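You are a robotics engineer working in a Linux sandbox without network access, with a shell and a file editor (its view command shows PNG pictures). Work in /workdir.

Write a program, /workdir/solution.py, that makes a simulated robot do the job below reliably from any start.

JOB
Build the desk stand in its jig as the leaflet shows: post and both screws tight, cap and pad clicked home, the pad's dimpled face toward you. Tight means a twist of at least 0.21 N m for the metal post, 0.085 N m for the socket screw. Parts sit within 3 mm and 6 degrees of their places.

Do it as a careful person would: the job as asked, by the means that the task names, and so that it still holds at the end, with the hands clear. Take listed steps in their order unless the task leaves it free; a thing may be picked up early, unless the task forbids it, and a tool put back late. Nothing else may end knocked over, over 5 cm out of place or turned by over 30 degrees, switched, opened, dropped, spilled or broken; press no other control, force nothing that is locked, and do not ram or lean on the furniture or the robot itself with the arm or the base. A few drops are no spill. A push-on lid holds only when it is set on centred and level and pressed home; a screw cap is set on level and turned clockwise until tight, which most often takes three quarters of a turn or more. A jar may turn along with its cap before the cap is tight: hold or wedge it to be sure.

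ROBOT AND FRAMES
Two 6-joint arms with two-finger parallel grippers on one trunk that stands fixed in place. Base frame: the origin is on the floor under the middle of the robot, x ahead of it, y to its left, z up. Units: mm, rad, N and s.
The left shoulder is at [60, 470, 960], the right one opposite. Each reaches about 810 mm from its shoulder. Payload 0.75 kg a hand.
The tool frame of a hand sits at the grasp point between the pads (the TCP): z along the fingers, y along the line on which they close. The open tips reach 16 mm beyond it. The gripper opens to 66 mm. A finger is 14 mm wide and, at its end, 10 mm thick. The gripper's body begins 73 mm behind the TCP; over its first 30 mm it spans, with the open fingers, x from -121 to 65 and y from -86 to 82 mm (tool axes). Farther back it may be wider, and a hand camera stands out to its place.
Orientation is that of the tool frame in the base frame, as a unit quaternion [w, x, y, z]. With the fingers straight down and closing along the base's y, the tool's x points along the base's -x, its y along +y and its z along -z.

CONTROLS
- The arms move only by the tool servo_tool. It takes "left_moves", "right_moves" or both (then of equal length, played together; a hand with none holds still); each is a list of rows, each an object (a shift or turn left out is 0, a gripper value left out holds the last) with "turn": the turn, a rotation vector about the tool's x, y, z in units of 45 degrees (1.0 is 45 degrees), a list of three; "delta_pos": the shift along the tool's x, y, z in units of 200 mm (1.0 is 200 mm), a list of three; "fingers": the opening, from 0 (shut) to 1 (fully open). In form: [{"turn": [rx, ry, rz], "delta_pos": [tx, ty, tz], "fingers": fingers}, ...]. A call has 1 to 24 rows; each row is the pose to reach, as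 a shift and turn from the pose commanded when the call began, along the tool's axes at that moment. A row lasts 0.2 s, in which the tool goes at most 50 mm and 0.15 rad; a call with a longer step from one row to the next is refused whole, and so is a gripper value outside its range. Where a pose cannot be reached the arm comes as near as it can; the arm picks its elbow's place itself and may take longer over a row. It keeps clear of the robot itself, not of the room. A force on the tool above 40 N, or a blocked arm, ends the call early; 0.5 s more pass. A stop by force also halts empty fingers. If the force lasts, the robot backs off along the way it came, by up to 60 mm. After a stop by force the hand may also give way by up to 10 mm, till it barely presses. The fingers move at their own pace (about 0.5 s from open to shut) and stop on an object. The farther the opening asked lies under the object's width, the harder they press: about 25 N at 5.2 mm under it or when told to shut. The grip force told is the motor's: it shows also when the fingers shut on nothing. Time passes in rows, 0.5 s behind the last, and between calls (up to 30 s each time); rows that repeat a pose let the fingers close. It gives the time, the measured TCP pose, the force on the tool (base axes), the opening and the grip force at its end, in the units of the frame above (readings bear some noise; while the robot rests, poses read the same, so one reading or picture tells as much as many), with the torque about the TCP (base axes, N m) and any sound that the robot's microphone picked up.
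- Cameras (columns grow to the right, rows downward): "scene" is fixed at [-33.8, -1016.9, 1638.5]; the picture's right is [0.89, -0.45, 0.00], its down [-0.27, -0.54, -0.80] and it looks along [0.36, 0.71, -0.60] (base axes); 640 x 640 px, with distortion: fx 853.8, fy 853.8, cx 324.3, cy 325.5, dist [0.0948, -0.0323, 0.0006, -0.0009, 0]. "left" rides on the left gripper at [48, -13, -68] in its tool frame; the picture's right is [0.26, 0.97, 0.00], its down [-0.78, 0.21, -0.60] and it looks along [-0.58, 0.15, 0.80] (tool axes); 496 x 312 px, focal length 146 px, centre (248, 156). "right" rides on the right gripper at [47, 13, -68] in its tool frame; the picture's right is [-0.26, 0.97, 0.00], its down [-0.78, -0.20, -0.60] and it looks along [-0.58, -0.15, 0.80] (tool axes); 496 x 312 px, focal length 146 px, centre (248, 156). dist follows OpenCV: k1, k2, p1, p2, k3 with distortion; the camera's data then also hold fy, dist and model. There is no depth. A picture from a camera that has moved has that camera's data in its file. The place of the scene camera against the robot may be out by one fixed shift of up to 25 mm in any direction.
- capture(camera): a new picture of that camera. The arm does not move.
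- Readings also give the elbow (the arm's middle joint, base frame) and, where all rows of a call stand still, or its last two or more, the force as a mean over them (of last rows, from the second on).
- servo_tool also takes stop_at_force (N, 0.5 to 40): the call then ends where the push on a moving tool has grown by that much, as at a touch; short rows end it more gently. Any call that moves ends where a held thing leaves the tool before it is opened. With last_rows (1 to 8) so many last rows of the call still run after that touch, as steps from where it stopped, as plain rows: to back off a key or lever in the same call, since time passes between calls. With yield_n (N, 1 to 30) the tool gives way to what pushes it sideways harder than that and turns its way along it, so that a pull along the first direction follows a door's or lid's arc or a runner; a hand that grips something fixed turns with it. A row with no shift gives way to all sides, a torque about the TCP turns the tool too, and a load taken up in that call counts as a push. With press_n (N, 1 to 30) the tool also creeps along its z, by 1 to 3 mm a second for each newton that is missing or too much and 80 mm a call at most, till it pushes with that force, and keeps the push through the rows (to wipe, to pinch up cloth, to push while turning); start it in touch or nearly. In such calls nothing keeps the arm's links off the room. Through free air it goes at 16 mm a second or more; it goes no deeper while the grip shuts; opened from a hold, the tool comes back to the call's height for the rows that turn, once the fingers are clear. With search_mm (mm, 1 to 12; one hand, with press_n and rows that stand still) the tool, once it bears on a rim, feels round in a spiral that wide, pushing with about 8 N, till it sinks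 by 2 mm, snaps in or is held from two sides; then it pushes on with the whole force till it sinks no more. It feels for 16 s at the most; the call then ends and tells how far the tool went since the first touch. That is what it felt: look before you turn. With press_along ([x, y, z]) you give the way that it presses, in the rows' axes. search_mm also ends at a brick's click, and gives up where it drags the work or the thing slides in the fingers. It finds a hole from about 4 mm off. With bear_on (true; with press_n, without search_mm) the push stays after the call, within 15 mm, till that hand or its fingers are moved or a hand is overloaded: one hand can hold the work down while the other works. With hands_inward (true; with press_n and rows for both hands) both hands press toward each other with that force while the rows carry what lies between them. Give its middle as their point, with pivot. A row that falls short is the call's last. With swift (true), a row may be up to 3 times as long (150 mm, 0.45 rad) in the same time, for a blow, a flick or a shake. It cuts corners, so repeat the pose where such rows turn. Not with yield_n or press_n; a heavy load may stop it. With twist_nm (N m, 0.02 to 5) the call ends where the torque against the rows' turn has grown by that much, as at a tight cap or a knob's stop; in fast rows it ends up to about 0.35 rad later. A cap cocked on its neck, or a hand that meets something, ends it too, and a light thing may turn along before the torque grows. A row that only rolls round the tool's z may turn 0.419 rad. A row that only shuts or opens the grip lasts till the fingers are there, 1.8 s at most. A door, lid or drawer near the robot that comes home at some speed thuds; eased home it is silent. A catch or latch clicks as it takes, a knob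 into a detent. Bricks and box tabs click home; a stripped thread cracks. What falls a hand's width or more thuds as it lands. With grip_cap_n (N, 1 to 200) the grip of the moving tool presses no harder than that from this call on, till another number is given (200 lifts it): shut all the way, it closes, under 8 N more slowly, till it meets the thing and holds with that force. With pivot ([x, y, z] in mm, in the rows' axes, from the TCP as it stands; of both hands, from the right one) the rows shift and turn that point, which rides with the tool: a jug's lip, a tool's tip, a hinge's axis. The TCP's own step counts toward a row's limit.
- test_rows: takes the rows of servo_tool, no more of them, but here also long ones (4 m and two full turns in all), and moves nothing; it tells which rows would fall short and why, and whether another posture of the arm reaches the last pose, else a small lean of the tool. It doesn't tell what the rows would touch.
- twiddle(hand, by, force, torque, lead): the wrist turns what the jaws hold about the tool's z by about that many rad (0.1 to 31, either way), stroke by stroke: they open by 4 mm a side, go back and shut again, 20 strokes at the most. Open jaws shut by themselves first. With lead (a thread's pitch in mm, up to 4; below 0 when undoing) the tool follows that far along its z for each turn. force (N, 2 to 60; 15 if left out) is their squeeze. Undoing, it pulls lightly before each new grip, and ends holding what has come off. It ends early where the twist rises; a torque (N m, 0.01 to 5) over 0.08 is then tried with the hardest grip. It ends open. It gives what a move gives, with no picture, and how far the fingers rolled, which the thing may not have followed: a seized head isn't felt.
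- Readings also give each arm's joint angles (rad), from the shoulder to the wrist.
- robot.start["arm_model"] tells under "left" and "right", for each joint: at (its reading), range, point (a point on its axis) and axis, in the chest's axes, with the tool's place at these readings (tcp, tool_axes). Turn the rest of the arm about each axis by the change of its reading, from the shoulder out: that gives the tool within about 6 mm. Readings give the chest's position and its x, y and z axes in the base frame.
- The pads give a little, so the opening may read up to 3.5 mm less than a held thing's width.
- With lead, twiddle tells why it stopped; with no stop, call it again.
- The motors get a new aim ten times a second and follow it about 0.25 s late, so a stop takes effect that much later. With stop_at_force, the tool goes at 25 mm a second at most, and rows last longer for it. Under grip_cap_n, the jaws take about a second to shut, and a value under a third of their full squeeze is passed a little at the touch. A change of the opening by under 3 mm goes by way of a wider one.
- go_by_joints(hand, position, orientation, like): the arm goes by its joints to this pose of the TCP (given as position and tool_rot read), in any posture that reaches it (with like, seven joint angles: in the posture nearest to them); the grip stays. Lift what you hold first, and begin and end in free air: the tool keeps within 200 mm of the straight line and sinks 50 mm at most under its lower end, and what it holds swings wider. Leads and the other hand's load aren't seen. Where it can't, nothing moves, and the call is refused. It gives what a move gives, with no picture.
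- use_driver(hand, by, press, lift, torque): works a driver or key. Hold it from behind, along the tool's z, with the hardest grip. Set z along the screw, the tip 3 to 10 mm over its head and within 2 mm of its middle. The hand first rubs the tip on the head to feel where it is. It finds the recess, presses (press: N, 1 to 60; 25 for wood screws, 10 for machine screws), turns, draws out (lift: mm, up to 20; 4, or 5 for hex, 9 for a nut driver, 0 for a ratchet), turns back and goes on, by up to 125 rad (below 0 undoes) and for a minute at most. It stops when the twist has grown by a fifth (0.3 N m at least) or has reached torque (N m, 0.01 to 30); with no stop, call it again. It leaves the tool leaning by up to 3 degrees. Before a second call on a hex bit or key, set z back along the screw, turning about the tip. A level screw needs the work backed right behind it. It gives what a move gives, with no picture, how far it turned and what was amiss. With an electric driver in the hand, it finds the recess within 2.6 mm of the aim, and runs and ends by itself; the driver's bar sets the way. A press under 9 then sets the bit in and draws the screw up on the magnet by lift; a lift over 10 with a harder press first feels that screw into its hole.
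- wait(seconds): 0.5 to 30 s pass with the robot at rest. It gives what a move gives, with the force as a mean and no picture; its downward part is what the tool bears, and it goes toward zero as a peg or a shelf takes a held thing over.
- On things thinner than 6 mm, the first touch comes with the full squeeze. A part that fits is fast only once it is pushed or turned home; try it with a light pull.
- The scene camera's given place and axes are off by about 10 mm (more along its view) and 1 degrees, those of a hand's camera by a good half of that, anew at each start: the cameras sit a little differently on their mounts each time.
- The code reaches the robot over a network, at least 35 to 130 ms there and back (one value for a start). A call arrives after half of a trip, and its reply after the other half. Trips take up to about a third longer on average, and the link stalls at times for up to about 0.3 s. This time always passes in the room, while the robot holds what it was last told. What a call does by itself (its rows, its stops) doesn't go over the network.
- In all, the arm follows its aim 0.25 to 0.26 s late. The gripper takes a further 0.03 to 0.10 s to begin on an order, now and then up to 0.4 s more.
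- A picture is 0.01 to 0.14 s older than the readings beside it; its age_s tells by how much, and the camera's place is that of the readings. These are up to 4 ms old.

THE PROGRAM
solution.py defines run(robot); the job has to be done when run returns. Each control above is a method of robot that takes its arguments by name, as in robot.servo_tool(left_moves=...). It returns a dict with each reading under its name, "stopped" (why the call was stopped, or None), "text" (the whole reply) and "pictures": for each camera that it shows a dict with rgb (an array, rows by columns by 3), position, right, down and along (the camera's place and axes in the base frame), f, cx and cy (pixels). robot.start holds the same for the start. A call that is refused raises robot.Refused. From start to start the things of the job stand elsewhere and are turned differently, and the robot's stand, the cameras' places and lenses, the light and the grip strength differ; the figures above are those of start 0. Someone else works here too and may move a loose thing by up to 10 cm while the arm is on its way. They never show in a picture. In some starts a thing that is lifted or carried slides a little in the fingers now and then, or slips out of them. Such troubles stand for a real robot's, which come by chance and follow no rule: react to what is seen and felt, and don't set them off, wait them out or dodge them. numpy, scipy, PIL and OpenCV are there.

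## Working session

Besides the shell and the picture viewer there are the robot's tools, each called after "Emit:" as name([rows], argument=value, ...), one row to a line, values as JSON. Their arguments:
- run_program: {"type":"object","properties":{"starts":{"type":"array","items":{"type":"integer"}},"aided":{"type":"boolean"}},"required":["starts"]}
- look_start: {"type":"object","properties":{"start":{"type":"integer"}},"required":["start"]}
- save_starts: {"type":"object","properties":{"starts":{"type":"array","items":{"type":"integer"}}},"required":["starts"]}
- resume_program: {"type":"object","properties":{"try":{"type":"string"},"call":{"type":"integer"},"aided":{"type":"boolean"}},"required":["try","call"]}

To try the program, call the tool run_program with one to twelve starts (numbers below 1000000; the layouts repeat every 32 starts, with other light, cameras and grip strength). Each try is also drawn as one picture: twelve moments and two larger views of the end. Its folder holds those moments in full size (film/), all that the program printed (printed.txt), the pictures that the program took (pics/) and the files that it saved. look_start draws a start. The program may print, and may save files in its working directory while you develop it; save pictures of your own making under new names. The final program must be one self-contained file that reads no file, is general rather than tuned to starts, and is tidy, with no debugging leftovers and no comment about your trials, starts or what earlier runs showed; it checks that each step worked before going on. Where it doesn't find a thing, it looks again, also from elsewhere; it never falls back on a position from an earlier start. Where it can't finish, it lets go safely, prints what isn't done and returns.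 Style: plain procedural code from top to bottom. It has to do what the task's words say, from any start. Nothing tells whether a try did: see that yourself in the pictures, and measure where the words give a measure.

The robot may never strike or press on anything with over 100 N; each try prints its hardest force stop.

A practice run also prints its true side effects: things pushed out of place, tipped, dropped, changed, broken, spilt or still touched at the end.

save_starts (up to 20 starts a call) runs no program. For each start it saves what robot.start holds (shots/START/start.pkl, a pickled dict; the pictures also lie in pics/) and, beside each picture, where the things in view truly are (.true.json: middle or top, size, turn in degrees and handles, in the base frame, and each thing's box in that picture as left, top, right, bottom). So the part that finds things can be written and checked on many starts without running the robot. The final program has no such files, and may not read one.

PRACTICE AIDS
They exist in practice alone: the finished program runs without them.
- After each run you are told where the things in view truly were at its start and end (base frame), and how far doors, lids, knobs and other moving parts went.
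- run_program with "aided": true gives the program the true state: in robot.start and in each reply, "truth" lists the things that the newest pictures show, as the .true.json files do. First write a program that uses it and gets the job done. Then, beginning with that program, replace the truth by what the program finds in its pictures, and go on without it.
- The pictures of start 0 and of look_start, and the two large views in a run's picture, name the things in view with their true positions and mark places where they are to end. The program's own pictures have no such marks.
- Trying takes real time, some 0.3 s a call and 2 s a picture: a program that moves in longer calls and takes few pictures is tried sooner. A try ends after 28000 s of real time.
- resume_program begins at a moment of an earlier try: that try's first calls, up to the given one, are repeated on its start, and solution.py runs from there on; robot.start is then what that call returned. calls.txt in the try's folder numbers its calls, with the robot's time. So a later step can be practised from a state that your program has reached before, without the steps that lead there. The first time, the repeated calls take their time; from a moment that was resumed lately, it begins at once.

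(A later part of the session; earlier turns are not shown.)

```bash
cd /workdir; cat src/p5*; cat tt.sh part.sh
```

```text
# ---------------------------------------------------------------- finding

CELL, SURE = 2., .36
GROUNDS = TABLE + np.array([0, 6, 8])
BENCH = (230, 810, -590, 430)
# Where the hands look from: x, y, heading and tilt in degrees.
STATIONS = {
    'right': [(340, -430, 0, 0), (340, -240, -20, 0), (340, -120, 30, 0), (340, 0, 0, 0), (440, -10, 35, 15), (440, -130, -10, 15),
              (520, -130, 20, 30), (440, -280, 20, 15), (540, -280, -15, 30), (640, -350, -25, 18), (650, -480, 25, 18),
              (550, -450, 0, 30), (440, -450, -20, 15)],
    'left': [(340, 340, 0, 0), (340, 190, 20, 0), (340, 60, -30, 0), (340, -30, 0, 0), (440, 0, -35, 15), (520, 50, -20, 30),
             (440, 130, 10, 15), (540, 180, 15, 30), (550, 330, 0, 30), (440, 320, -10, 15)]}
ANY_WAY = np.arange(0, 360, 7.5) * DEG
ACROSS = np.arange(-130, -49, 2.) * DEG
# How the tones (mat, dark, unlike all round it, and a constant) speak for a thing: on its top and round its foot.
TONES = dict.fromkeys(('foot', 'dome', 'sleeve', 'collar', 'cap', 'holder', 'pad'), ((0, 1, 0, 0), (0, -1, 0, 0)))
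TONES.update(dict.fromkeys(FIXTURES, ((-1, -1, 0, 1), (1, 0, 0, -1))))
TONES.update(dict.fromkeys(('post', 'weight', 'nylon', 'cup'), ((-1, -1, 0, 1), (0, -1, 0, 0))))
TONES.update(arm=((-1, 0, 0, 1), (1, 0, 0, -1)), screw=((0, 0, 3, 0), (0, -1, -1, 0)))


def recall(view):
    """Sets the arm's readings back to those of an earlier view and gives the camera's pose."""
    set_joints(view['hand'], view['joints'])
    return locate_camera(view['hand'])[0]


def tones_of(view):
    """For each pixel: how much it is mat, dark, and a small spot unlike its surroundings."""
    colour = cv2.GaussianBlur(view['rgb'].astype(np.float32), (0, 0), .6)
    green = (colour[..., 1] - colour[..., 0]) / (colour[..., 1] + 15)
    mat = view['free'] & (green > .25) & (colour[..., 1] > 70)
    mat_green, mat_light = (np.median(green[mat]), np.median(colour[mat, 1])) if mat.sum() > 300 else (.5, 160)
    dark = np.clip((.8 - colour[..., 1] / mat_light) / .25, 0, 1)
    usual = cv2.medianBlur(view['rgb'], 21)
    mat = np.clip(2 * green / mat_green - .6, 0, 1) * (1 - dark)
    odd = (np.clip(4 * abs(colour - usual).max(2) / (usual[..., 1] + mat_light / 4), 0, 1) * (1 - mat)).astype(np.float32)
    ends = [np.round(10 * np.array([np.cos(a), np.sin(a)])).astype(int) for a in np.arange(0, 180, 11.25) * DEG]
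    strokes = [cv2.line(np.zeros((21, 21), np.uint8), (10 - end).tolist(), (10 + end).tolist(), 1) for end in ends]
    spot = odd - np.max([cv2.morphologyEx(odd, cv2.MORPH_OPEN, stroke) for stroke in strokes], axis=0)
    return np.dstack([mat, dark, spot * (usual[..., 1] > .6 * mat_light), view['free']]).astype(np.float32)


def unexplained(view):
    """What a view shows beyond the known things: tones, with the plates passing for mat, and the rays through both ends of each edge."""
    camera, tones, shown = recall(view), tones_of(view), np.ones(view['free'].shape, np.uint8)

    def paint(image, name, solid, value):
        ahead = apply(invert(camera) @ pose_of(name), outline_of([solid]))
        if (ahead[:, 2] > 15).any():
            cv2.fillConvexPoly(image, cv2.convexHull(project(view, ahead[ahead[:, 2] > 15]).round().astype(np.int32)), value)
        return image

    for name in FIXTURES if 'rack' in things else ():
        tones[..., 0] = paint(tones[..., 0].copy(), name, SHAPES[name][0], 1)
    for name in things:
        for solid in SHAPES[kind_of(name)][name in FIXTURES:]:
            paint(shown, name, solid, 0)
    shown = cv2.erode(shown, np.ones((3, 3)))
    tones[..., 3] *= shown
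    rows, columns = np.nonzero(view['edges'].any(2) * shown)
    double = view['edges'][rows, columns] @ [1, 1j]
    pixels = np.array([np.c_[columns - k * np.sin(np.angle(double) / 2), rows + k * np.cos(np.angle(double) / 2)] for k in (0, 1)])
    rays = np.dstack([(pixels - view['centre']) / view['f'], np.ones(pixels.shape[:2])]) @ camera[:3, :3].T
    return dict(view, camera=camera, tones=(255 * tones.clip(0, 1)).astype(np.uint8), strengths=abs(double),
                slopes=rays[..., :2] @ [1, 1j] / np.maximum(-rays[..., 2], .05))


def plan_views(views, box, blur):
    views = [unexplained(view) for view in views]
    return functools.cache(lambda height: plan_view(views, height, box, blur))


def plan_view(views, height, box, blur):
    """The views' edges, as doubled angles, and their tones, laid on a level plane and averaged."""
    xs, ys = np.arange(box[0], box[1], CELL), np.arange(box[2], box[3], CELL)
    grid = np.dstack([*np.meshgrid(xs, ys, indexing='ij'), np.full((len(xs), len(ys)), height)]).astype(np.float32)
    edges, tones, cover = 0, 0, 1e-3
    for view in views:
        camera = view['camera']
        drop = np.float32(camera[2, 3] - height)
        start, end = camera[:2, 3] @ [1, 1j] + drop * view['slopes']
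        i, j = ((start.real - box[0]) / CELL).round().astype(int), ((start.imag - box[2]) / CELL).round().astype(int)
        on = (i >= 0) & (i < len(xs)) & (j >= 0) & (j < len(ys))
        marks = (view['strengths'] * (end - start) ** 2 / (abs(end - start) * CELL + 1e-9))[on]
        laid = np.dstack([np.bincount((i * len(ys) + j)[on], part, grid.size // 3).reshape(grid.shape[:2])
                          for part in (marks.real, marks.imag)]).astype(np.float32)
        ahead = apply(invert(camera).astype(np.float32), grid)
        shown = cv2.remap(view['tones'], *project(view, ahead).astype(np.float32).transpose(2, 0, 1), cv2.INTER_LINEAR) / np.float32(255)
        weight = shown[..., 3:] * np.clip(drop / np.linalg.norm(ahead, axis=2, keepdims=True), 0, 1) ** 4
        edges, tones, cover = edges + weight * widened(laid, blur / CELL), tones + weight * shown[..., :3], cover + weight
    return np.dstack([edges / (cover + .1), tones / (cover + [0, 0, .15])]).astype(np.float16)


@functools.cache
def template(kind, lying):
    """What a kind of thing shows in plan views: level edges with their weights, points on its top, points round its foot."""
    solids, radius, lie = SHAPES[kind], BALL[kind][1], LYING[kind] if lying else np.eye(4)
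    points, ways = edge_points(solids, apply(invert(lie), FREE * UP), max(2., radius / 9))
    eyes = apply(invert(lie), np.array([(150 * np.cos(a), 150 * np.sin(a), 300) for a in np.arange(6) * 60 * DEG]))
    weights = np.mean([~hidden(solids, points, eye, -.15) for eye in eyes], axis=0) ** 2
    points, ways = apply(lie, points), ways @ lie[:3, :3].T
    keep = (weights > .1) & (abs(ways[:, 2]) < .5)
    span, heights = np.linspace(-radius - 7, radius + 7, 41), np.arange(.5, top_of(kind, lie))
    floor = np.c_[np.repeat(span, 41), np.tile(span, 41), np.zeros(41 * 41)] + middle_of(kind, lie) * [1, 1, 0]
    away = np.array([clearance(solids, apply(invert(lie), floor + height * UP)) for height in heights])
    tops = (floor + np.outer(((away < 0) * heights[:, None]).max(0) + .5, UP))[away.min(0) < -min(1, heights[-1] / 4)]
    around = floor[(away.min(0) > 3) & (away.min(0) < 5 + radius / 12)]
    return (points[keep], ways[keep] @ [1, 1j, 0], weights[keep] / weights[keep].sum(),
            tops[::len(tops) // 25 + 1], around[::len(around) // 25 + 1])


def sightings(kind, plans, box, yaws, base=TABLE, count=4, lying=False):
    """The free places in a box where a kind of thing fits the plan views best: (merit, pose)."""
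    points, ways, weights, tops, around = template(kind, lying)
    border, shape = int(2 * BALL[kind][1] / CELL) + 8, plans(TABLE).shape[:2]

    @functools.cache
    def padded(height, layer):
        plan = plans(height).astype(np.float32)
        image = plan[..., layer] if layer < 2 else plan[..., 2:] @ np.float32(TONES[kind][layer - 2][:3]) + TONES[kind][layer - 2][3]
        return np.pad(image, border)

    def add(merit, points, yaw, layer, shares):
        cells = (points @ rot_z(yaw).T / CELL).round().astype(int) + border
        for (i, j, _), height, share in zip(cells, np.round((base + points[:, 2]) / 3) * 3, np.broadcast_to(shares, len(points))):
            cv2.scaleAdd(padded(height, layer)[i:i + shape[0], j:j + shape[1]], share, merit, merit)

    best, best_yaw = np.full(shape, -1, np.float32), np.zeros(shape)
    for yaw in yaws:
        merit = np.zeros(shape, np.float32)
        double = weights * (ways * np.exp(1j * yaw)) ** 2
        add(merit, points, yaw, 0, double.real)
        add(merit, points, yaw, 1, double.imag)
        add(merit, tops, yaw, 2, .3 / len(tops))
        add(merit, around, yaw, 3, .3 / len(around))
        best_yaw[merit > best] = yaw
        best = np.maximum(best, merit)
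    best[cv2.blur(mat_in(plans), (border, border)) < .15] = -1
    found = []
    for _ in range(80):
        i, j = np.unravel_index(best.argmax(), shape)
        pose = at(box[0] + i * CELL, box[2] + j * CELL, base, best_yaw[i, j]) @ (LYING[kind] if lying else np.eye(4))
        if ground(middle_of(kind, pose)) == base and has_room(kind, pose):
            found.append((best[i, j], pose))
        cv2.circle(best, (int(j), int(i)), 7, -1, -1)
        if len(found) == count:
            break
    return found


def mat_in(plans):
    return plans(TABLE)[..., 2].astype(np.float32)


def ground(point):
    """The height of the table or of the plate that lies at a point."""
    for name in FIXTURES:
        plate = SHAPES[name][0]
        if name in things and clearance([plate], apply(invert(pose_of(name)), point) * [1, 1, 0]) < 1.5:
            return TABLE + plate[4]
    return TABLE


def grounded(name, pose):
    """The pose in which a part rests on the ground at its place."""
    pose = levelled(name, pose)
    return raised(pose, ground(middle_of(name, pose)) - apply(pose, OUTLINE[kind_of(name)])[:, 2].min())


def has_room(name, pose):
    """Whether a thing at a pose stays clear of all other known things; a part may lie over a plate."""
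    points = np.vstack([apply(pose, OUTLINE[kind_of(name)]), middle_of(name, pose)])
    points[:, 2] = np.maximum(points[:, 2], TABLE + (2.5 if name in FIXTURES else 9.5))
    return room_round(points, [name]).min() > -2


def refine(views, names, least=.3):
    for view in views:
        recall(view)
        for name in names:
            track(view, name, least)


def find_jig(views):
    box, found = (230, 620, -400, 220), []
    for view in views:
        if view['middling']:
            found += [(*best, recall(view)) for best in sightings('jig', plan_views([view], box, 5), box, ACROSS[::2], count=1)]
    _, pose, camera = max(found, key=lambda best: best[0])
    put('jig', None, pose, spread(20, .1, .1, 5))
    refine(sorted(views, key=lambda view: np.linalg.norm(recall(view)[:2, 3] - camera[:2, 3])), ['jig'], .35)


def find_fixtures(plans):
    find_leaflet(mat_in(plans))
    for name in FIXTURES[1:]:
        put(name, None, sightings(name, plans, BENCH, ACROSS, count=1)[0][1], spread(4, .1, .1, 2))


def find_leaflet(mat):
    cells, found = np.dstack(np.mgrid[-125:126, -125:126, :1][..., 0]) * CELL, []
    for yaw in np.arange(-105, -74) * DEG:
        local = cells @ rot_z(yaw)
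        away = clearance([block(0, 50, -1, 1, 420, 100)], local)
        inside, rim = away < 0, (away > 0) & (away < 12) & (local[..., 1] < 30)
        merit = cv2.filter2D(mat, -1, rim / rim.sum() - inside / inside.sum())
        i, j = np.unravel_index(merit.argmax(), merit.shape)
        found.append((merit[i, j], at(BENCH[0] + i * CELL, BENCH[2] + j * CELL, TABLE, yaw)))
    state['leaflet'] = max(found, key=lambda best: best[0])[1]


def backing(name, pose, views, doubt=(2.5, 5)):
    """How well the nearest views bear out a part at a pose, give or take a doubt."""
    supports = []
    for view in sorted(views, key=lambda view: np.linalg.norm(recall(view)[:3, 3] - pose[:3, 3])):
        found = match(view, recall(view), name, pose, shift_doubt(name, pose, *doubt))
        supports += [found['support']] if found else []
        if len(supports) == 4:
            break
    return sum(supports) / max(len(supports), min(len(views), 2))


def likely_poses(name, views, plans, box, fallen=False):
    """The places where the views show a loose part, from the best on: (merit, pose)."""
    kind = kind_of(name)
    things.pop(name, None)
    counts = (12, 12, 10) if kind == 'screw' else (4, 2, 2) if fallen else (5,)
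    found = [(merit + 1.5 * backing(name, pose, views), pose) for lying in {False, fallen and kind in LYING}
             for base, count in zip(GROUNDS, counts)
             for merit, pose in sightings(kind, plans, box, [0] if kind in ROUND and not lying else ANY_WAY, base, count, lying)]
    ranked = []
    for merit, pose in sorted(found, key=lambda best: -best[0]):
        if all(apart(name, pose, name, other) > 12 for _, other in ranked):
            ranked.append((merit, pose))
    return ranked


def apart(name, pose, other, other_pose):
    return np.linalg.norm((middle_of(name, pose) - middle_of(other, other_pose))[:2])


def share_out(names, views, plans):
    """Gives parts that look alike the places that fit them best in all."""
    def worth(choice):
        pairs = itertools.combinations([(name, pose) for name, (_, pose) in zip(names, choice)], 2)
        return sum(merit for merit, _ in choice) - sum(apart(*a, *b) < 38 for a, b in pairs) * FREE

    choices = itertools.product(*[likely_poses(name, views, plans, BENCH) for name in names])
    for name, (_, pose) in zip(names, max(choices, key=worth, default=())):
        put_loose(name, pose)


def tour(hand, stations, heights):
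    """Takes a view from each station, at the first of some heights that is free."""
    park(OTHER[hand])
    views = []
    for x, y, heading, tilt in stations:
        poses = [within_reach(hand, tool_pose((x, y, height), heading * DEG, tilt * DEG), 584) for height in heights]
        for T in [T for T in poses if can_be_at(hand, T)][:1]:
            travel(hand, T, gap=OPENING)
            views.append(dict(snapshot(hand), middling=x < 400 and abs(y) < 130))
            track_all(views[-1], None)
    return views


def can_be_at(hand, T):
    return joints_allow(hand, T) and arm_room(hand, [T], OPENING)[0] > 8


def peek(point, aside):
    """Takes a hand to a close look at a point, from aside by an angle. Gives that view in a list, or no view."""
    choices = []
    for hand, turn, tilt, back in itertools.product(HANDS, np.arange(-120, 121, 30) * DEG, np.arange(0, 49, 12) * DEG, (25, 50, 80, 120)):
        out = point - SHOULDER[hand]
        cost = back / 25 + (tilt / .5) ** 2 + ((turn - aside) / .5) ** 2 + np.linalg.norm(out) / 100
        choices.append((cost, hand, tool_pose(point, np.arctan2(out[1], out[0]) + turn, tilt) @ at(z=-back)))
    for cost, hand, T in sorted(choices, key=lambda choice: choice[0]):
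        if can_be_at(hand, T) and room_round(np.linspace(apply(T, MOUNT[hand][:3, 3]), point, 20)[:-4]).min() > 0:
            park(OTHER[hand])
            travel(hand, T, gap=OPENING)
            view = snapshot(hand)
            track_all(view, None)
            return [view]
    return []


def lies_like(name, pose):
    """A pose, and for a part that can fall over the ways it may stand or lie at that place."""
    if kind_of(name) not in LYING:
        return [pose]
    middle = middle_of(name, pose)
    place = at(*middle[:2], ground(middle))
    return [pose, place] + [place @ at(yaw=yaw) @ LYING[kind_of(name)] for yaw in ANY_WAY[::4]]


def seen_close(name, guesses, height=.1):
    """Looks closely from two sides at a place where a part may be in one of some poses. Keeps the pose that the views bear out."""
    point = np.r_[middle_of(name, guesses[0])[:2], max(top_of(name, pose) for pose in guesses)]
    views = peek(point, -.6) + peek(point, .6)
    if views:
        pose = max(guesses, key=lambda pose: backing(name, pose, views, (4, 10, height)))
        low = abs(grounded(name, pose) - pose)[2, 3] < 9 and height < 1
        put_loose(name, pose, 3 if low else height)
        refine(views, [name])
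        if low:
            put_loose(name, grounded(name, pose_of(name)))
            refine(views, [name])
        if backing(name, pose_of(name), views, (1, 2, height)) < SURE or low and not has_room(name, pose_of(name)):
            del things[name]
    take_reply(state['reply'])
    return name in things


def survey():
    """Looks over the bench with both hands and finds everything on it. The screws are so small that they need a close look."""
    things.clear()
    places = find_things([view for hand in HANDS for view in tour(hand, STATIONS[hand], [975])])[:10]
    take_reply(state['reply'])
    empty = []
    for name in SCREWS:
        while places and not seen_close(name, lies_like(name, places[0])):
            empty.append(places.pop(0))
        del places[:1]
    state['lost'].update(zip([name for name in SCREWS if name not in things], empty))


def find_things(views):
    """Places the fixtures and the larger parts. Gives the likely places of the screws."""
    find_jig(views)
    find_fixtures(plan_views(views, BENCH, 2.5))
    refine(views, FIXTURES, .35)
    put('pad', 'rack', at(z=9), spread(1.5, .3, 1, 1.5))
    for k, number in enumerate('12'):
        put('weight' + number, 'tray', at(-47.5 + 95 * k, 0, 16), spread(.6, .2, .1, 0))
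        put('nylon' + number, 'board', at(BOARD_POSTS[k], 0, 16), spread(.4, .2, .1, 0))
        put('cup' + number, 'board', at(BOARD_POSTS[k + 2], 0, 16), spread(.5, .2, .1, 0))
    plans = plan_views(views, BENCH, 2)
    for names in (('dome', 'foot'), ('sleeve', 'post', 'collar', 'cap'), ('arm', 'holder')):
        share_out(names, views, plans)
    refine(views, list(things))
    plans = plan_views(views, BENCH, 1.6)
    state['mat'] = mat_in(plans)
    return [pose for _, pose in likely_poses(SCREWS[0], views, plans, BENCH)]

#!/bin/bash
# tt.sh RUN FROM TO [all]: trace lines
awk -v a=${2:-0} -v b=${3:-99999} 'match($0,/\[[0-9]+\]/){n=substr($0,RSTART+1,RLENGTH-2)+0} n>=a&&n<=b' runs/$1/trace.txt | if [ -z "$4" ]; then grep -v "^\[[0-9]*\]   \| CK "; else cat; fi | cut -c1-${W:-190}
#!/bin/bash
# part.sh RUN PART [all]: trace of one part's step
python - "$@" <<'P' | cut -c1-${W:-175}
import sys,re
run,part=sys.argv[1:3]; L=open(f'/workdir/runs/{run}/trace.txt').read().split('\n'); blocks=[[]]
for l in L:
    blocks[-1].append(l)
    if ' CK ' in l and 'hover' not in l: blocks.append([])
b=next((b for b in blocks if b and f' CK {part} ' in b[-1]),blocks[-1])
for l in b:
    if len(sys.argv)>3 or not re.match(r'\[\d+\]   ',l) and ' CK ' not in l: print(l)
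P
```

```bash
cd /workdir; ./part.sh 042_start28 pad all | tail -120
```

```text
[1734]   look r pad:0.46 in(1.9 -1.3 104.9) lean(-0.1 -1.3) (-1.8 -0.7 26.1)
[1740]   settle 2 (0.1 -0.1 -0.1) trim (-1.4 -0.5 -1.0) stretch 463
[1741]   look r pad:0.44 in(2.0 -1.3 104.9) lean(-0.2 -1.4) (-1.5 -0.6 24.3)
[1750]   settle 3 (-0.3 -0.2 0.1) trim (-1.1 -0.6 -0.9) stretch 462
[1751]   look r pad:0.45 in(1.9 -1.3 104.9) lean(-0.4 -1.5) (-1.7 -0.7 24.6)
[1751] (-1.0 -0.2 30.4) lined (-1.7 -0.7 24.6)
s6:4.6 s5:0.2 [1756]   look r pad:0.45 in(2.0 -1.2 104.9) lean(0.2 -1.0) (-1.1 -0.8 19.9)
[1762]   settle 2 (0.2 -0.4 0.2) trim (-1.4 -0.6 -0.9) stretch 461
[1763]   look r pad:0.46 in(2.0 -1.2 104.8) lean(-0.7 -1.5) (-1.2 -0.9 23.0)
[1766]   settle 1 (-0.2 0.0 0.2) trim (-1.3 -0.6 -1.0) stretch 460
[1767]   look r pad:0.44 in(2.0 -1.3 104.8) lean(-0.8 -1.5) (-1.7 -0.4 23.5)
[1773]   settle 2 (0.3 0.0 -0.2) trim (-1.6 -0.8 -1.0) stretch 461
[1774]   look r pad:0.45 in(2.0 -1.3 104.8) lean(-0.8 -1.5) (-1.2 -0.5 23.3)
[1774] (-1.1 -0.8 19.9) lined (-1.2 -0.5 23.3)
s6:3.4 s3:0.4 [1779]   look r pad:0.46 in(2.0 -1.2 104.8) lean(-0.3 -1.2) (-1.0 -0.5 20.0)
[1785]   settle 2 (-0.6 0.3 -2.5) trim (-1.0 -0.6 0.9) stretch 460
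[1786]   look r pad:0.44 in(2.0 -1.3 104.7) lean(-0.8 -1.6) (-1.9 0.4 20.4)
[1792]   settle 2 (-0.2 -0.2 0.0) trim (-1.1 -0.8 -0.7) stretch 460
[1793]   look r pad:0.44 in(2.0 -1.3 104.7) lean(-1.0 -1.5) (-1.3 0.0 22.5)
[1796]   settle 1 (0.2 -0.1 0.2) trim (-1.2 -0.8 -0.8) stretch 460
[1797]   look r pad:0.44 in(1.9 -1.3 104.6) lean(-1.1 -1.8) (-0.9 0.3 22.8)
[1797] (-1.0 -0.5 20.0) lined (-0.9 0.3 22.8)
s6:3.0 s3:0.2 [1802]   look r pad:0.45 in(2.0 -1.0 104.6) lean(-0.6 -1.5) (-0.3 0.5 19.5)
[1805]   settle 1 (-0.1 0.2 -0.2) trim (-1.1 -0.9 -0.6) stretch 458
[1806]   look r pad:0.44 in(2.0 -1.1 104.6) lean(-1.0 -1.9) (-1.9 -1.3 22.4)
[1815]   settle 3 (0.5 0.4 0.6) trim (-0.8 -0.3 -1.2) stretch 457
[1816]   look r pad:0.45 in(2.0 -1.2 104.6) lean(-1.2 -1.7) (-1.0 -1.1 23.2)
[1822]   settle 2 (0.1 0.2 0.4) trim (-1.3 -0.5 -1.1) stretch 458
[1823]   look r pad:0.43 in(2.0 -1.2 104.6) lean(-1.3 -1.9) (-1.6 -1.2 23.6)
[1823] (-0.3 0.5 19.5) lined (-1.6 -1.2 23.6)
s6:3.6 s4:0.2 [1828]   look r pad:0.43 in(2.1 -1.2 104.6) lean(-0.9 -1.4) (-1.4 -1.3 20.0)
[1831]   settle 1 (-0.4 0.2 -0.1) trim (-1.1 -0.7 -1.1) stretch 457
[1832]   look r pad:0.45 in(2.1 -1.3 104.5) lean(-1.3 -1.9) (-2.2 -0.2 22.6)
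[1835]   settle 1 (0.1 -0.3 -0.2) trim (-1.2 -0.5 -1.0) stretch 457
[1836]   look r pad:0.44 in(2.1 -1.3 104.5) lean(-1.4 -1.8) (-2.2 -0.6 22.4)
[1839]   settle 1 (-0.1 0.3 -0.3) trim (-1.1 -0.7 -0.8) stretch 457
[1840]   look r pad:0.45 in(2.1 -1.3 104.5) lean(-1.5 -1.8) (-2.2 -0.2 22.3)
[1840] (-1.4 -1.3 20.0) lined (-2.2 -0.2 22.3)
s6:2.7 s3:0.2 [1845]   look r pad:0.44 in(2.1 -1.2 104.5) lean(-1.1 -1.6) (-2.1 -0.2 19.7)
[1851]   settle 2 (-0.0 -0.2 0.0) trim (-0.8 -0.7 -0.8) stretch 457
[1852]   look r pad:0.43 in(2.1 -1.2 104.5) lean(-1.4 -1.8) (-0.7 -1.1 22.8)
[1855]   settle 1 (0.4 -0.0 0.4) trim (-1.0 -0.7 -1.0) stretch 457
[1856]   look r pad:0.43 in(2.1 -1.2 104.5) lean(-1.7 -2.0) (-0.4 -1.0 23.6)
[1865]   settle 3 (-0.8 -0.0 -0.6) trim (-1.2 -0.6 -0.6) stretch 457
[1866]   look r pad:0.43 in(2.1 -1.3 104.4) lean(-1.6 -1.9) (-1.6 -0.6 23.2)
[1866] (-2.1 -0.2 19.7) lined (-1.6 -0.6 23.2)
s6:3.5 s3:0.3 [1871]   look r pad:0.43 in(2.1 -1.2 104.4) lean(-1.3 -1.7) (-1.0 -0.2 19.7)
[1877]   settle 2 (0.5 -0.2 0.6) trim (-1.1 -0.7 -1.0) stretch 457
[1878]   look r pad:0.44 in(2.1 -1.3 104.4) lean(-1.6 -2.1) (-0.9 1.1 23.2)
[1881]   settle 1 (-0.3 -0.0 -0.2) trim (-1.0 -0.6 -0.9) stretch 458
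[1882]   look r pad:0.44 in(2.1 -1.3 104.4) lean(-1.6 -2.0) (-1.3 1.1 23.1)
[1885]   settle 1 (-0.2 0.1 -0.1) trim (-0.8 -0.7 -0.8) stretch 457
[1886]   look r pad:0.44 in(2.1 -1.3 104.3) lean(-1.7 -1.9) (-1.3 1.2 23.0)
[1886] (-1.0 -0.2 19.7) lined (-1.3 1.2 23.0)
s6:3.5 s4:0.1 [1891]   look r pad:0.43 in(2.2 -1.2 104.3) lean(-1.0 -1.4) (0.2 1.3 19.1)
[1894]   settle 1 (-0.0 0.4 0.1) trim (-0.8 -0.9 -0.9) stretch 454
[1895]   look r pad:0.46 in(2.2 -1.2 104.3) lean(-1.9 -2.1) (-1.6 -2.0 23.1)
[1904]   settle 3 (0.2 -0.2 0.8) trim (-1.0 -0.4 -1.1) stretch 455
[1905]   look r pad:0.44 in(2.2 -1.2 104.3) lean(-1.8 -2.0) (-1.5 -2.7 23.9)
[1914]   settle 3 (0.4 0.5 -0.6) trim (-1.1 -1.2 -0.7) stretch 456
[1915]   look r pad:0.45 in(2.2 -1.2 104.3) lean(-1.7 -2.2) (-1.3 -2.0 23.5)
[1915] (0.2 1.3 19.1) lined (-1.3 -2.0 23.5)
s6:3.7 s4:0.4 [1920]   look r pad:0.44 in(2.2 -1.1 104.3) lean(-1.2 -1.9) (0.2 -1.9 19.5)
[1926]   settle 2 (0.1 0.8 -0.3) trim (-1.5 -0.5 -1.0) stretch 456
[1927]   look r pad:0.45 in(2.3 -1.2 104.3) lean(-1.9 -2.0) (0.3 0.7 22.4)
[1936]   settle 3 (0.5 0.4 0.2) trim (-1.6 -0.6 -1.2) stretch 456
[1937]   look r pad:0.45 in(2.3 -1.2 104.3) lean(-2.0 -2.1) (0.3 0.7 22.9)
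[1946]   settle 3 (0.8 -0.2 0.2) trim (-1.3 -0.4 -1.0) stretch 457
[1947]   look r pad:0.46 in(2.3 -1.2 104.3) lean(-1.6 -1.9) (0.9 -0.3 23.3)
[1947] (0.2 -1.9 19.5) lined (0.9 -0.3 23.3)
s6:3.6 s4:0.1 [1952]   look r pad:0.44 in(2.3 -1.2 104.3) lean(-1.2 -1.6) (1.4 -0.5 19.7)
[1958]   settle 2 (-0.1 -0.2 0.1) trim (-1.5 -0.6 -1.2) stretch 454
[1959]   look r pad:0.43 in(2.3 -1.3 104.2) lean(-1.6 -2.2) (-2.2 -1.1 22.7)
[1965]   settle 2 (0.2 -0.2 -0.2) trim (-1.3 -0.4 -1.1) stretch 454
[1966]   look r pad:0.43 in(2.3 -1.3 104.2) lean(-1.7 -1.9) (-2.8 -1.3 22.6)
[1969]   settle 1 (-0.2 -0.3 0.6) trim (-1.2 -0.3 -1.4) stretch 454
[1970]   look r pad:0.43 in(2.2 -1.3 104.2) lean(-1.7 -1.9) (-2.9 -1.3 23.4)
[1970] (1.4 -0.5 19.7) lined (-2.9 -1.3 23.4)
s6:3.5 s3:0.2 [1975]   look r pad:0.43 in(2.2 -1.3 104.2) lean(-1.3 -1.6) (-1.8 -1.1 19.5)
[1975] enter pad False (-1.8 -1.1 19.5) gap 7.4 est[ 355 -270  941] err(-2.3 1.3 2.2) tilt 1 yaw -90/-90
[1975] !! Trouble: the pad did not go home
[1977]   look r pad:0.43 in(2.4 -0.7 104.3) lean(0.3 0.2) 
[1984]   settle 2 (3.5 -0.6 17.2) trim (-5.0 1.1 -5.0) stretch 495
s6:-0.1 [1989]   look r pad:0.22
[1989] set_down pad   est[ 542 -399  759] err(55.6 -8.4 -14.3) tilt 90 yaw -99/-100
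[1989] PLAN pad right cost 1.2 tilt 0 w 8  
[1991]   look r pad:0.24
[1992]   look r pad:0.11
[1992] approach pad False 0.11 est[ 542 -399  759] err(55.6 -8.4 -14.3) tilt 90 yaw -99/-100
[1994]   look r 
[1996]   look r 
[1996] seen_close pad False [ 542. -399.  759.] 21 10  
[1999]   look r 
[2001]   look r 
[2003]   look r 
[2005]   look r 
[2007]   look r 
[2010]   look r 
[2012]   look r 
[2012] seen_close pad False [ 556. -299.  750.] 25 26  
[2015]   look r 
[2017]   look r 
[2017] seen_close pad False [ 646. -501.  750.] 3 1  
[2019]   look r 
[2021]   look r 
[2021] seen_close pad False [ 440. -465.  756.] 16 5  
[2024]   look l 
[2026]   look l 
[2028]   look l 
[2030]   look l 
[2032]   look l 
[2034]   look l 
[2036]   look l 
[2038]   look l 
[2040]   look l 
[2042]   look l 
[2045]   look r 
[2047]   look r 
[2047] !! ENOUGH time
```

```bash
cd /workdir; cat tracer.py; cat mp.py
```

```text
"""dev only: tracing and checkpoints"""
import os,pickle,cv2,numpy as np,main as M,hooks,dbg,sys,time
from main import *
np.set_printoptions(suppress=True,precision=2,linewidth=220)
VERB={'out':False}
LOG={}
CAP={'end':1e9,'all':2900,'part':520,'troubles':4}
class Enough(BaseException): pass
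def n(): return state['robot'].n
def log(*a,end='\n'):
    if 'f' not in LOG: LOG['f']=open('trace.txt','w')
    print(*a,end=end,file=LOG['f'],flush=True)
    if VERB['out']: print(*a,end=end)
def note(*a): log(f"[{n()}]",*a)
def say(*a): print(f"[{n()}]",*a,flush=True); note('##',*a) if not VERB['out'] else None
def f1(v): return '('+' '.join('%.1f'%x for x in v)+')'
last={}
T0=time.time()
def where(hand):
    x=held_by(hand)
    return f1(above_seat(x)) if x in SEATS and SEATS[x][0] in state['built']+['jig'] and np.linalg.norm(above_seat(x)[:2])<20 else ''
def true(name):
    c=[(P,t) for k,P,t in dbg.true_poses(state['robot'].truth or []) if k==kind_of(name)]
    if not c or name not in things: return ''
    E=pose_of(name); P,t=min(c,key=lambda c:np.linalg.norm(c[0][:3,3]-E[:3,3]))
    return 'est%s err%s tilt %d%s'%(E[:3,3].round().astype(int),f1(E[:3,3]-P[:3,3]),t,'' if kind_of(name) in ROUND else ' yaw %.0f/%.0f'%(yaw_of(E)/DEG,yaw_of(P)/DEG))
def wrap_fn(name):
    def deco(f):
        g=getattr(M,name); setattr(M,name,lambda *a,**k: f(g,*a,**k))
    return deco
@wrap_fn('snapshot')
def _(g,hand):
    last['view']=g(hand); return last['view']
@wrap_fn('track')
def _(g,view,name,least=.25):
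    r=g(view,name,least)
    if r and least<1: last.setdefault('sup',{})[name]=r['support']
    if r and least>1: last.setdefault('try',[]).append(r['support'])
    return r
@wrap_fn('track_all')
def _(g,view,name):
    last['sup']={}; s=g(view,name); hand=view['hand']
    t=' '.join(f"{a}:{b:.2f}" for a,b in last['sup'].items() if a==name or b<.25); last['s']=s
    x=held_by(hand)
    if x: T=things[x]['pose']; t+=f" in{f1(T[:3,3])} lean{f1(pose_of(x)[:2,2]/DEG)} {where(hand)}"
    tr=last.pop('try',[])
    if len(tr)==2 and tr[1]>=tr[0]+.05: note('SLID %.2f>%.2f'%tuple(tr),t,true(name))
    else: note('  look',hand[0],t)
    return s
@wrap_fn('order')
def _(g,control,**k):
    if state['reply']['time']>CAP['end']: raise Enough('time')
    try: r=g(control,**k)
    except BaseException as e:
        note('order',control,repr(e)[:150],state['reply'].get('heard')); raise
    if r['stopped'] or r.get('heard'):
        h=k.get('hand') or ('left' if 'left_moves' in k else 'right')
        note(control,(r['stopped'] or '')[:70],r.get('heard') or '','F',r[h+'_force'],'gap',r[h+'_finger_gap'],where(h))
    return r
@wrap_fn('settle')
def _(g,hand,goal,spot,*a,**k):
    n0=n(); r=g(hand,goal,spot,*a,**k)
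    if not VERB['out']: note('  settle',(n()-n0)//3,f1(-miss_of(hand,goal,spot)),'trim',f1(state['trim'][hand]),'stretch %.0f'%stretch(hand,goal))
    return r
@wrap_fn('sink')
def _(g,hand,d):
    r=g(hand,d); log('s%.0f:%.1f'%(d,r),end=' '); return r
@wrap_fn('wiggle')
def _(g,hand,a,b):
    w=where(hand); r=g(hand,a,b); note(w,'wiggle %.1f: %.1f'%(a,r),where(hand)); return r
@wrap_fn('line_up')
def _(g,name,hand,shift):
    w=where(hand); g(name,hand,shift); note(w,'lined',where(hand))
@wrap_fn('glide')
def _(g,hand,*a):
    g(hand,*a); note('glide',where(hand))
@wrap_fn('wind_up')
def _(g,hand,torque):
    last['tw']=[]; r=g(hand,torque); note('wind_up %.3f'%torque,r,' '.join('%.2f'%x for x in last.pop('tw'))); return r
@wrap_fn('twist_on')
def _(g,*a):
    r=g(*a); last.get('tw',[]).append(r); return r
def tru(*keys): return [(t['name'][:3],[int(c) for c in t['centre']],t['tilt'],int(t['yaw'])) for t in state['robot'].truth or [] if t['name'][:5] in keys and t['centre'][2]>800]
@wrap_fn('roll_to')
def _(g,hand,aim,roll,pace):
    q=roll_of(hand); z=pose_of(hand)[:3,3]; F=state['reply'][hand+'_gripper_force']; r=g(hand,aim,roll,pace)
    if roll>q: note('stroke %.2f gap %.1f F %.0f d%s z %.1f M %.2f'%(roll_of(hand)-q,gap_of(hand),F,f1(pose_of(hand)[:3,3]-z),z[2]-16.5,twist_on(hand)),tru('socke','arm c','metal'))
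    return r
@wrap_fn('plan_carry')
def _(g,name,*a):
    way=g(name,*a); state['width']=way['width']; spot=way['spot']
    note('PLAN',name,way['hand'],'cost %.1f'%way['cost'],'tilt',round(np.arccos(-way['grip'][2,2])/DEG),'w',way['width'],'LYING'*is_lying(pose_of(name)),'' if spot is None else 'relay %s%s'%(spot[:2,3].round(),' lying'*is_lying(spot))); return way
@wrap_fn('backing')
def _(g,name,pose,views,*a):
    r=g(name,pose,views,*a)
    if 'bk' in last: last['bk'].append(r)
    return r
@wrap_fn('seen_close')
def _(g,name,guesses,*a):
    last['bk']=[]; r=g(name,guesses,*a); note('seen_close',name,r,guesses[0][:3,3].round(),' '.join('%.0f'%(100*x) for x in last.pop('bk')),'LYING'*(r and is_lying(pose_of(name))),true(name)); shot('close_'+name); return r
@wrap_fn('shows_seated')
def _(g,name,*a):
    r=g(name,*a); note('shows_seated',name,r,'%.2f lie%s'%(last['s'],f1(to_twist(invert(seat_of(name))@pose_of(name))/[1,1,1,DEG,DEG,DEG])),true(name)); shot('seated_'+name); return r
@wrap_fn('pin')
def _(g,name,spot,base,*a):
    w=where(things[name]['on']) if things[name]['on'] in HANDS else ''
    g(name,spot,base,*a)
    if base[:3]=='cup' and w: note('touch',w,where(things[name]['on']))
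@wrap_fn('feed')
def _(g,hand):
    g(hand); note('feed',where(hand))
@wrap_fn('grasp')
def _(g,name,way):
    state['width']=way['width']; g(name,way); note('grasp',name,way['hand'],'gap',gap_of(way['hand']),'F',state['reply'][way['hand']+'_gripper_force'])
@wrap_fn('approach')
def _(g,name,way):
    r=g(name,way); note('approach',name,r,'%.2f'%last['s'],true(name)); return r
for fn in ('pick','bring','set_down','let_go','tighten','enter','lower','press_home','find_again','centre'):
    def f(g,name,*a,fn=fn):
        r=g(name,*a); h=[x for x in HANDS if held_by(x)]
        note(fn,name,'' if r is None else r,(where(h[0])+' gap %.1f'%gap_of(h[0])) if h else '',true(name))
        if fn in('bring','set_down','pick'): shot(fn+'_'+name)
        if fn=='bring': state['way']=a[0]; save(name+'_hover')
        return r
    wrap_fn(fn)(f)
@wrap_fn('persist')
def _(g,step,*a):
    CAP['end']=min(CAP['all'],state['reply']['time']+CAP['part']*(1.5 if a and a[0] in THREADS else 1))
    if step is M.secure and M.clicks_due()<=0: return
    r=g(step,*a); save(a[0] if a else step.__name__+(state['built'][-1] if step is M.secure else '')); return r
def save(tag):
    pickle.dump(({k:v for k,v in state.items() if k!='robot'},dict(things),n()),open(f'ck_{tag}.pkl','wb')); note('CK',tag,'%.0f %.0f'%(state['reply']['time'],time.time()-T0))
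def restore(robot,path):
    s,t,k=pickle.load(open(path,'rb')); state.clear(); state.update(lost={},done=[],dropped=None); state.update(s); things.clear(); things.update(t)
    state['robot']=hooks.Recorder(robot,k) if not isinstance(robot,hooks.Replay) else robot
def shot(tag,crop=(130,0,370,190)):
    if 'view' in last and not os.environ.get('NOSHOT'): cv2.imwrite(f'o_{n():04d}_{tag}.jpg',dbg.overlay(last['view'],crop=crop,S=3)[...,::-1])
_print=print
def _p(*a,**k):
    note('!!',*a); _print(f'[{n()}]',*a,**k); CAP['troubles']-=1
    if CAP['troubles']<=0: raise Enough('troubles')
def guard(f,*a):
    try: f(*a)
    except Enough as e: note('!! ENOUGH',e); _print('enough',e,n(),len(state['done']))
M.print=_p
"""dev only: mp.py RUN:N RUN:N ... pictures from several runs"""
import sys,os; os.environ['OPENBLAS_NUM_THREADS']='1'
import hooks,cv2,numpy as np,functools
crop=eval(os.environ.get('C','(170,20,330,150)')); S=int(os.environ.get('S',3)); out=[]
@functools.lru_cache(1)
def caps(run): return [(n,r) for n,name,k,r in hooks.read_log('runs/'+run) if name=='capture']
for a in sys.argv[1:]:
    if ':' in a: run,a=a.split(':'); run=run if '_' in run else os.environ.get('R','039')+'_start'+run
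    m,r=min(caps(run),key=lambda c:abs(c[0]-int(a))); p=list(hooks.with_rgb(0,0,r)['pictures'].values())[0]['rgb']
    p=(255*(p/255)**float(os.environ.get('G',.7))).astype(np.uint8)[crop[1]:crop[3],crop[0]:crop[2]]
    p=cv2.resize(p,None,fx=S,fy=S,interpolation=cv2.INTER_CUBIC); cv2.putText(p,run[9:]+':'+str(m),(5,20),0,.7,(255,0,0),2); out.append(p)
    if 'T' in os.environ: print(run,m,[(t['name'][:9],[round(c) for c in t['centre']],t['tilt'],int(t['yaw'])) for t in r.get('truth') or [] if any(k in t['name'] for k in os.environ['T'].split(','))])
c=min(int(os.environ.get('N',3)),len(out)); out+=[0*out[0]]*(-len(out)%c)
cv2.imwrite('v/a.png',np.vstack([np.hstack(out[i:i+c]) for i in range(0,len(out),c)])[...,::-1])
```

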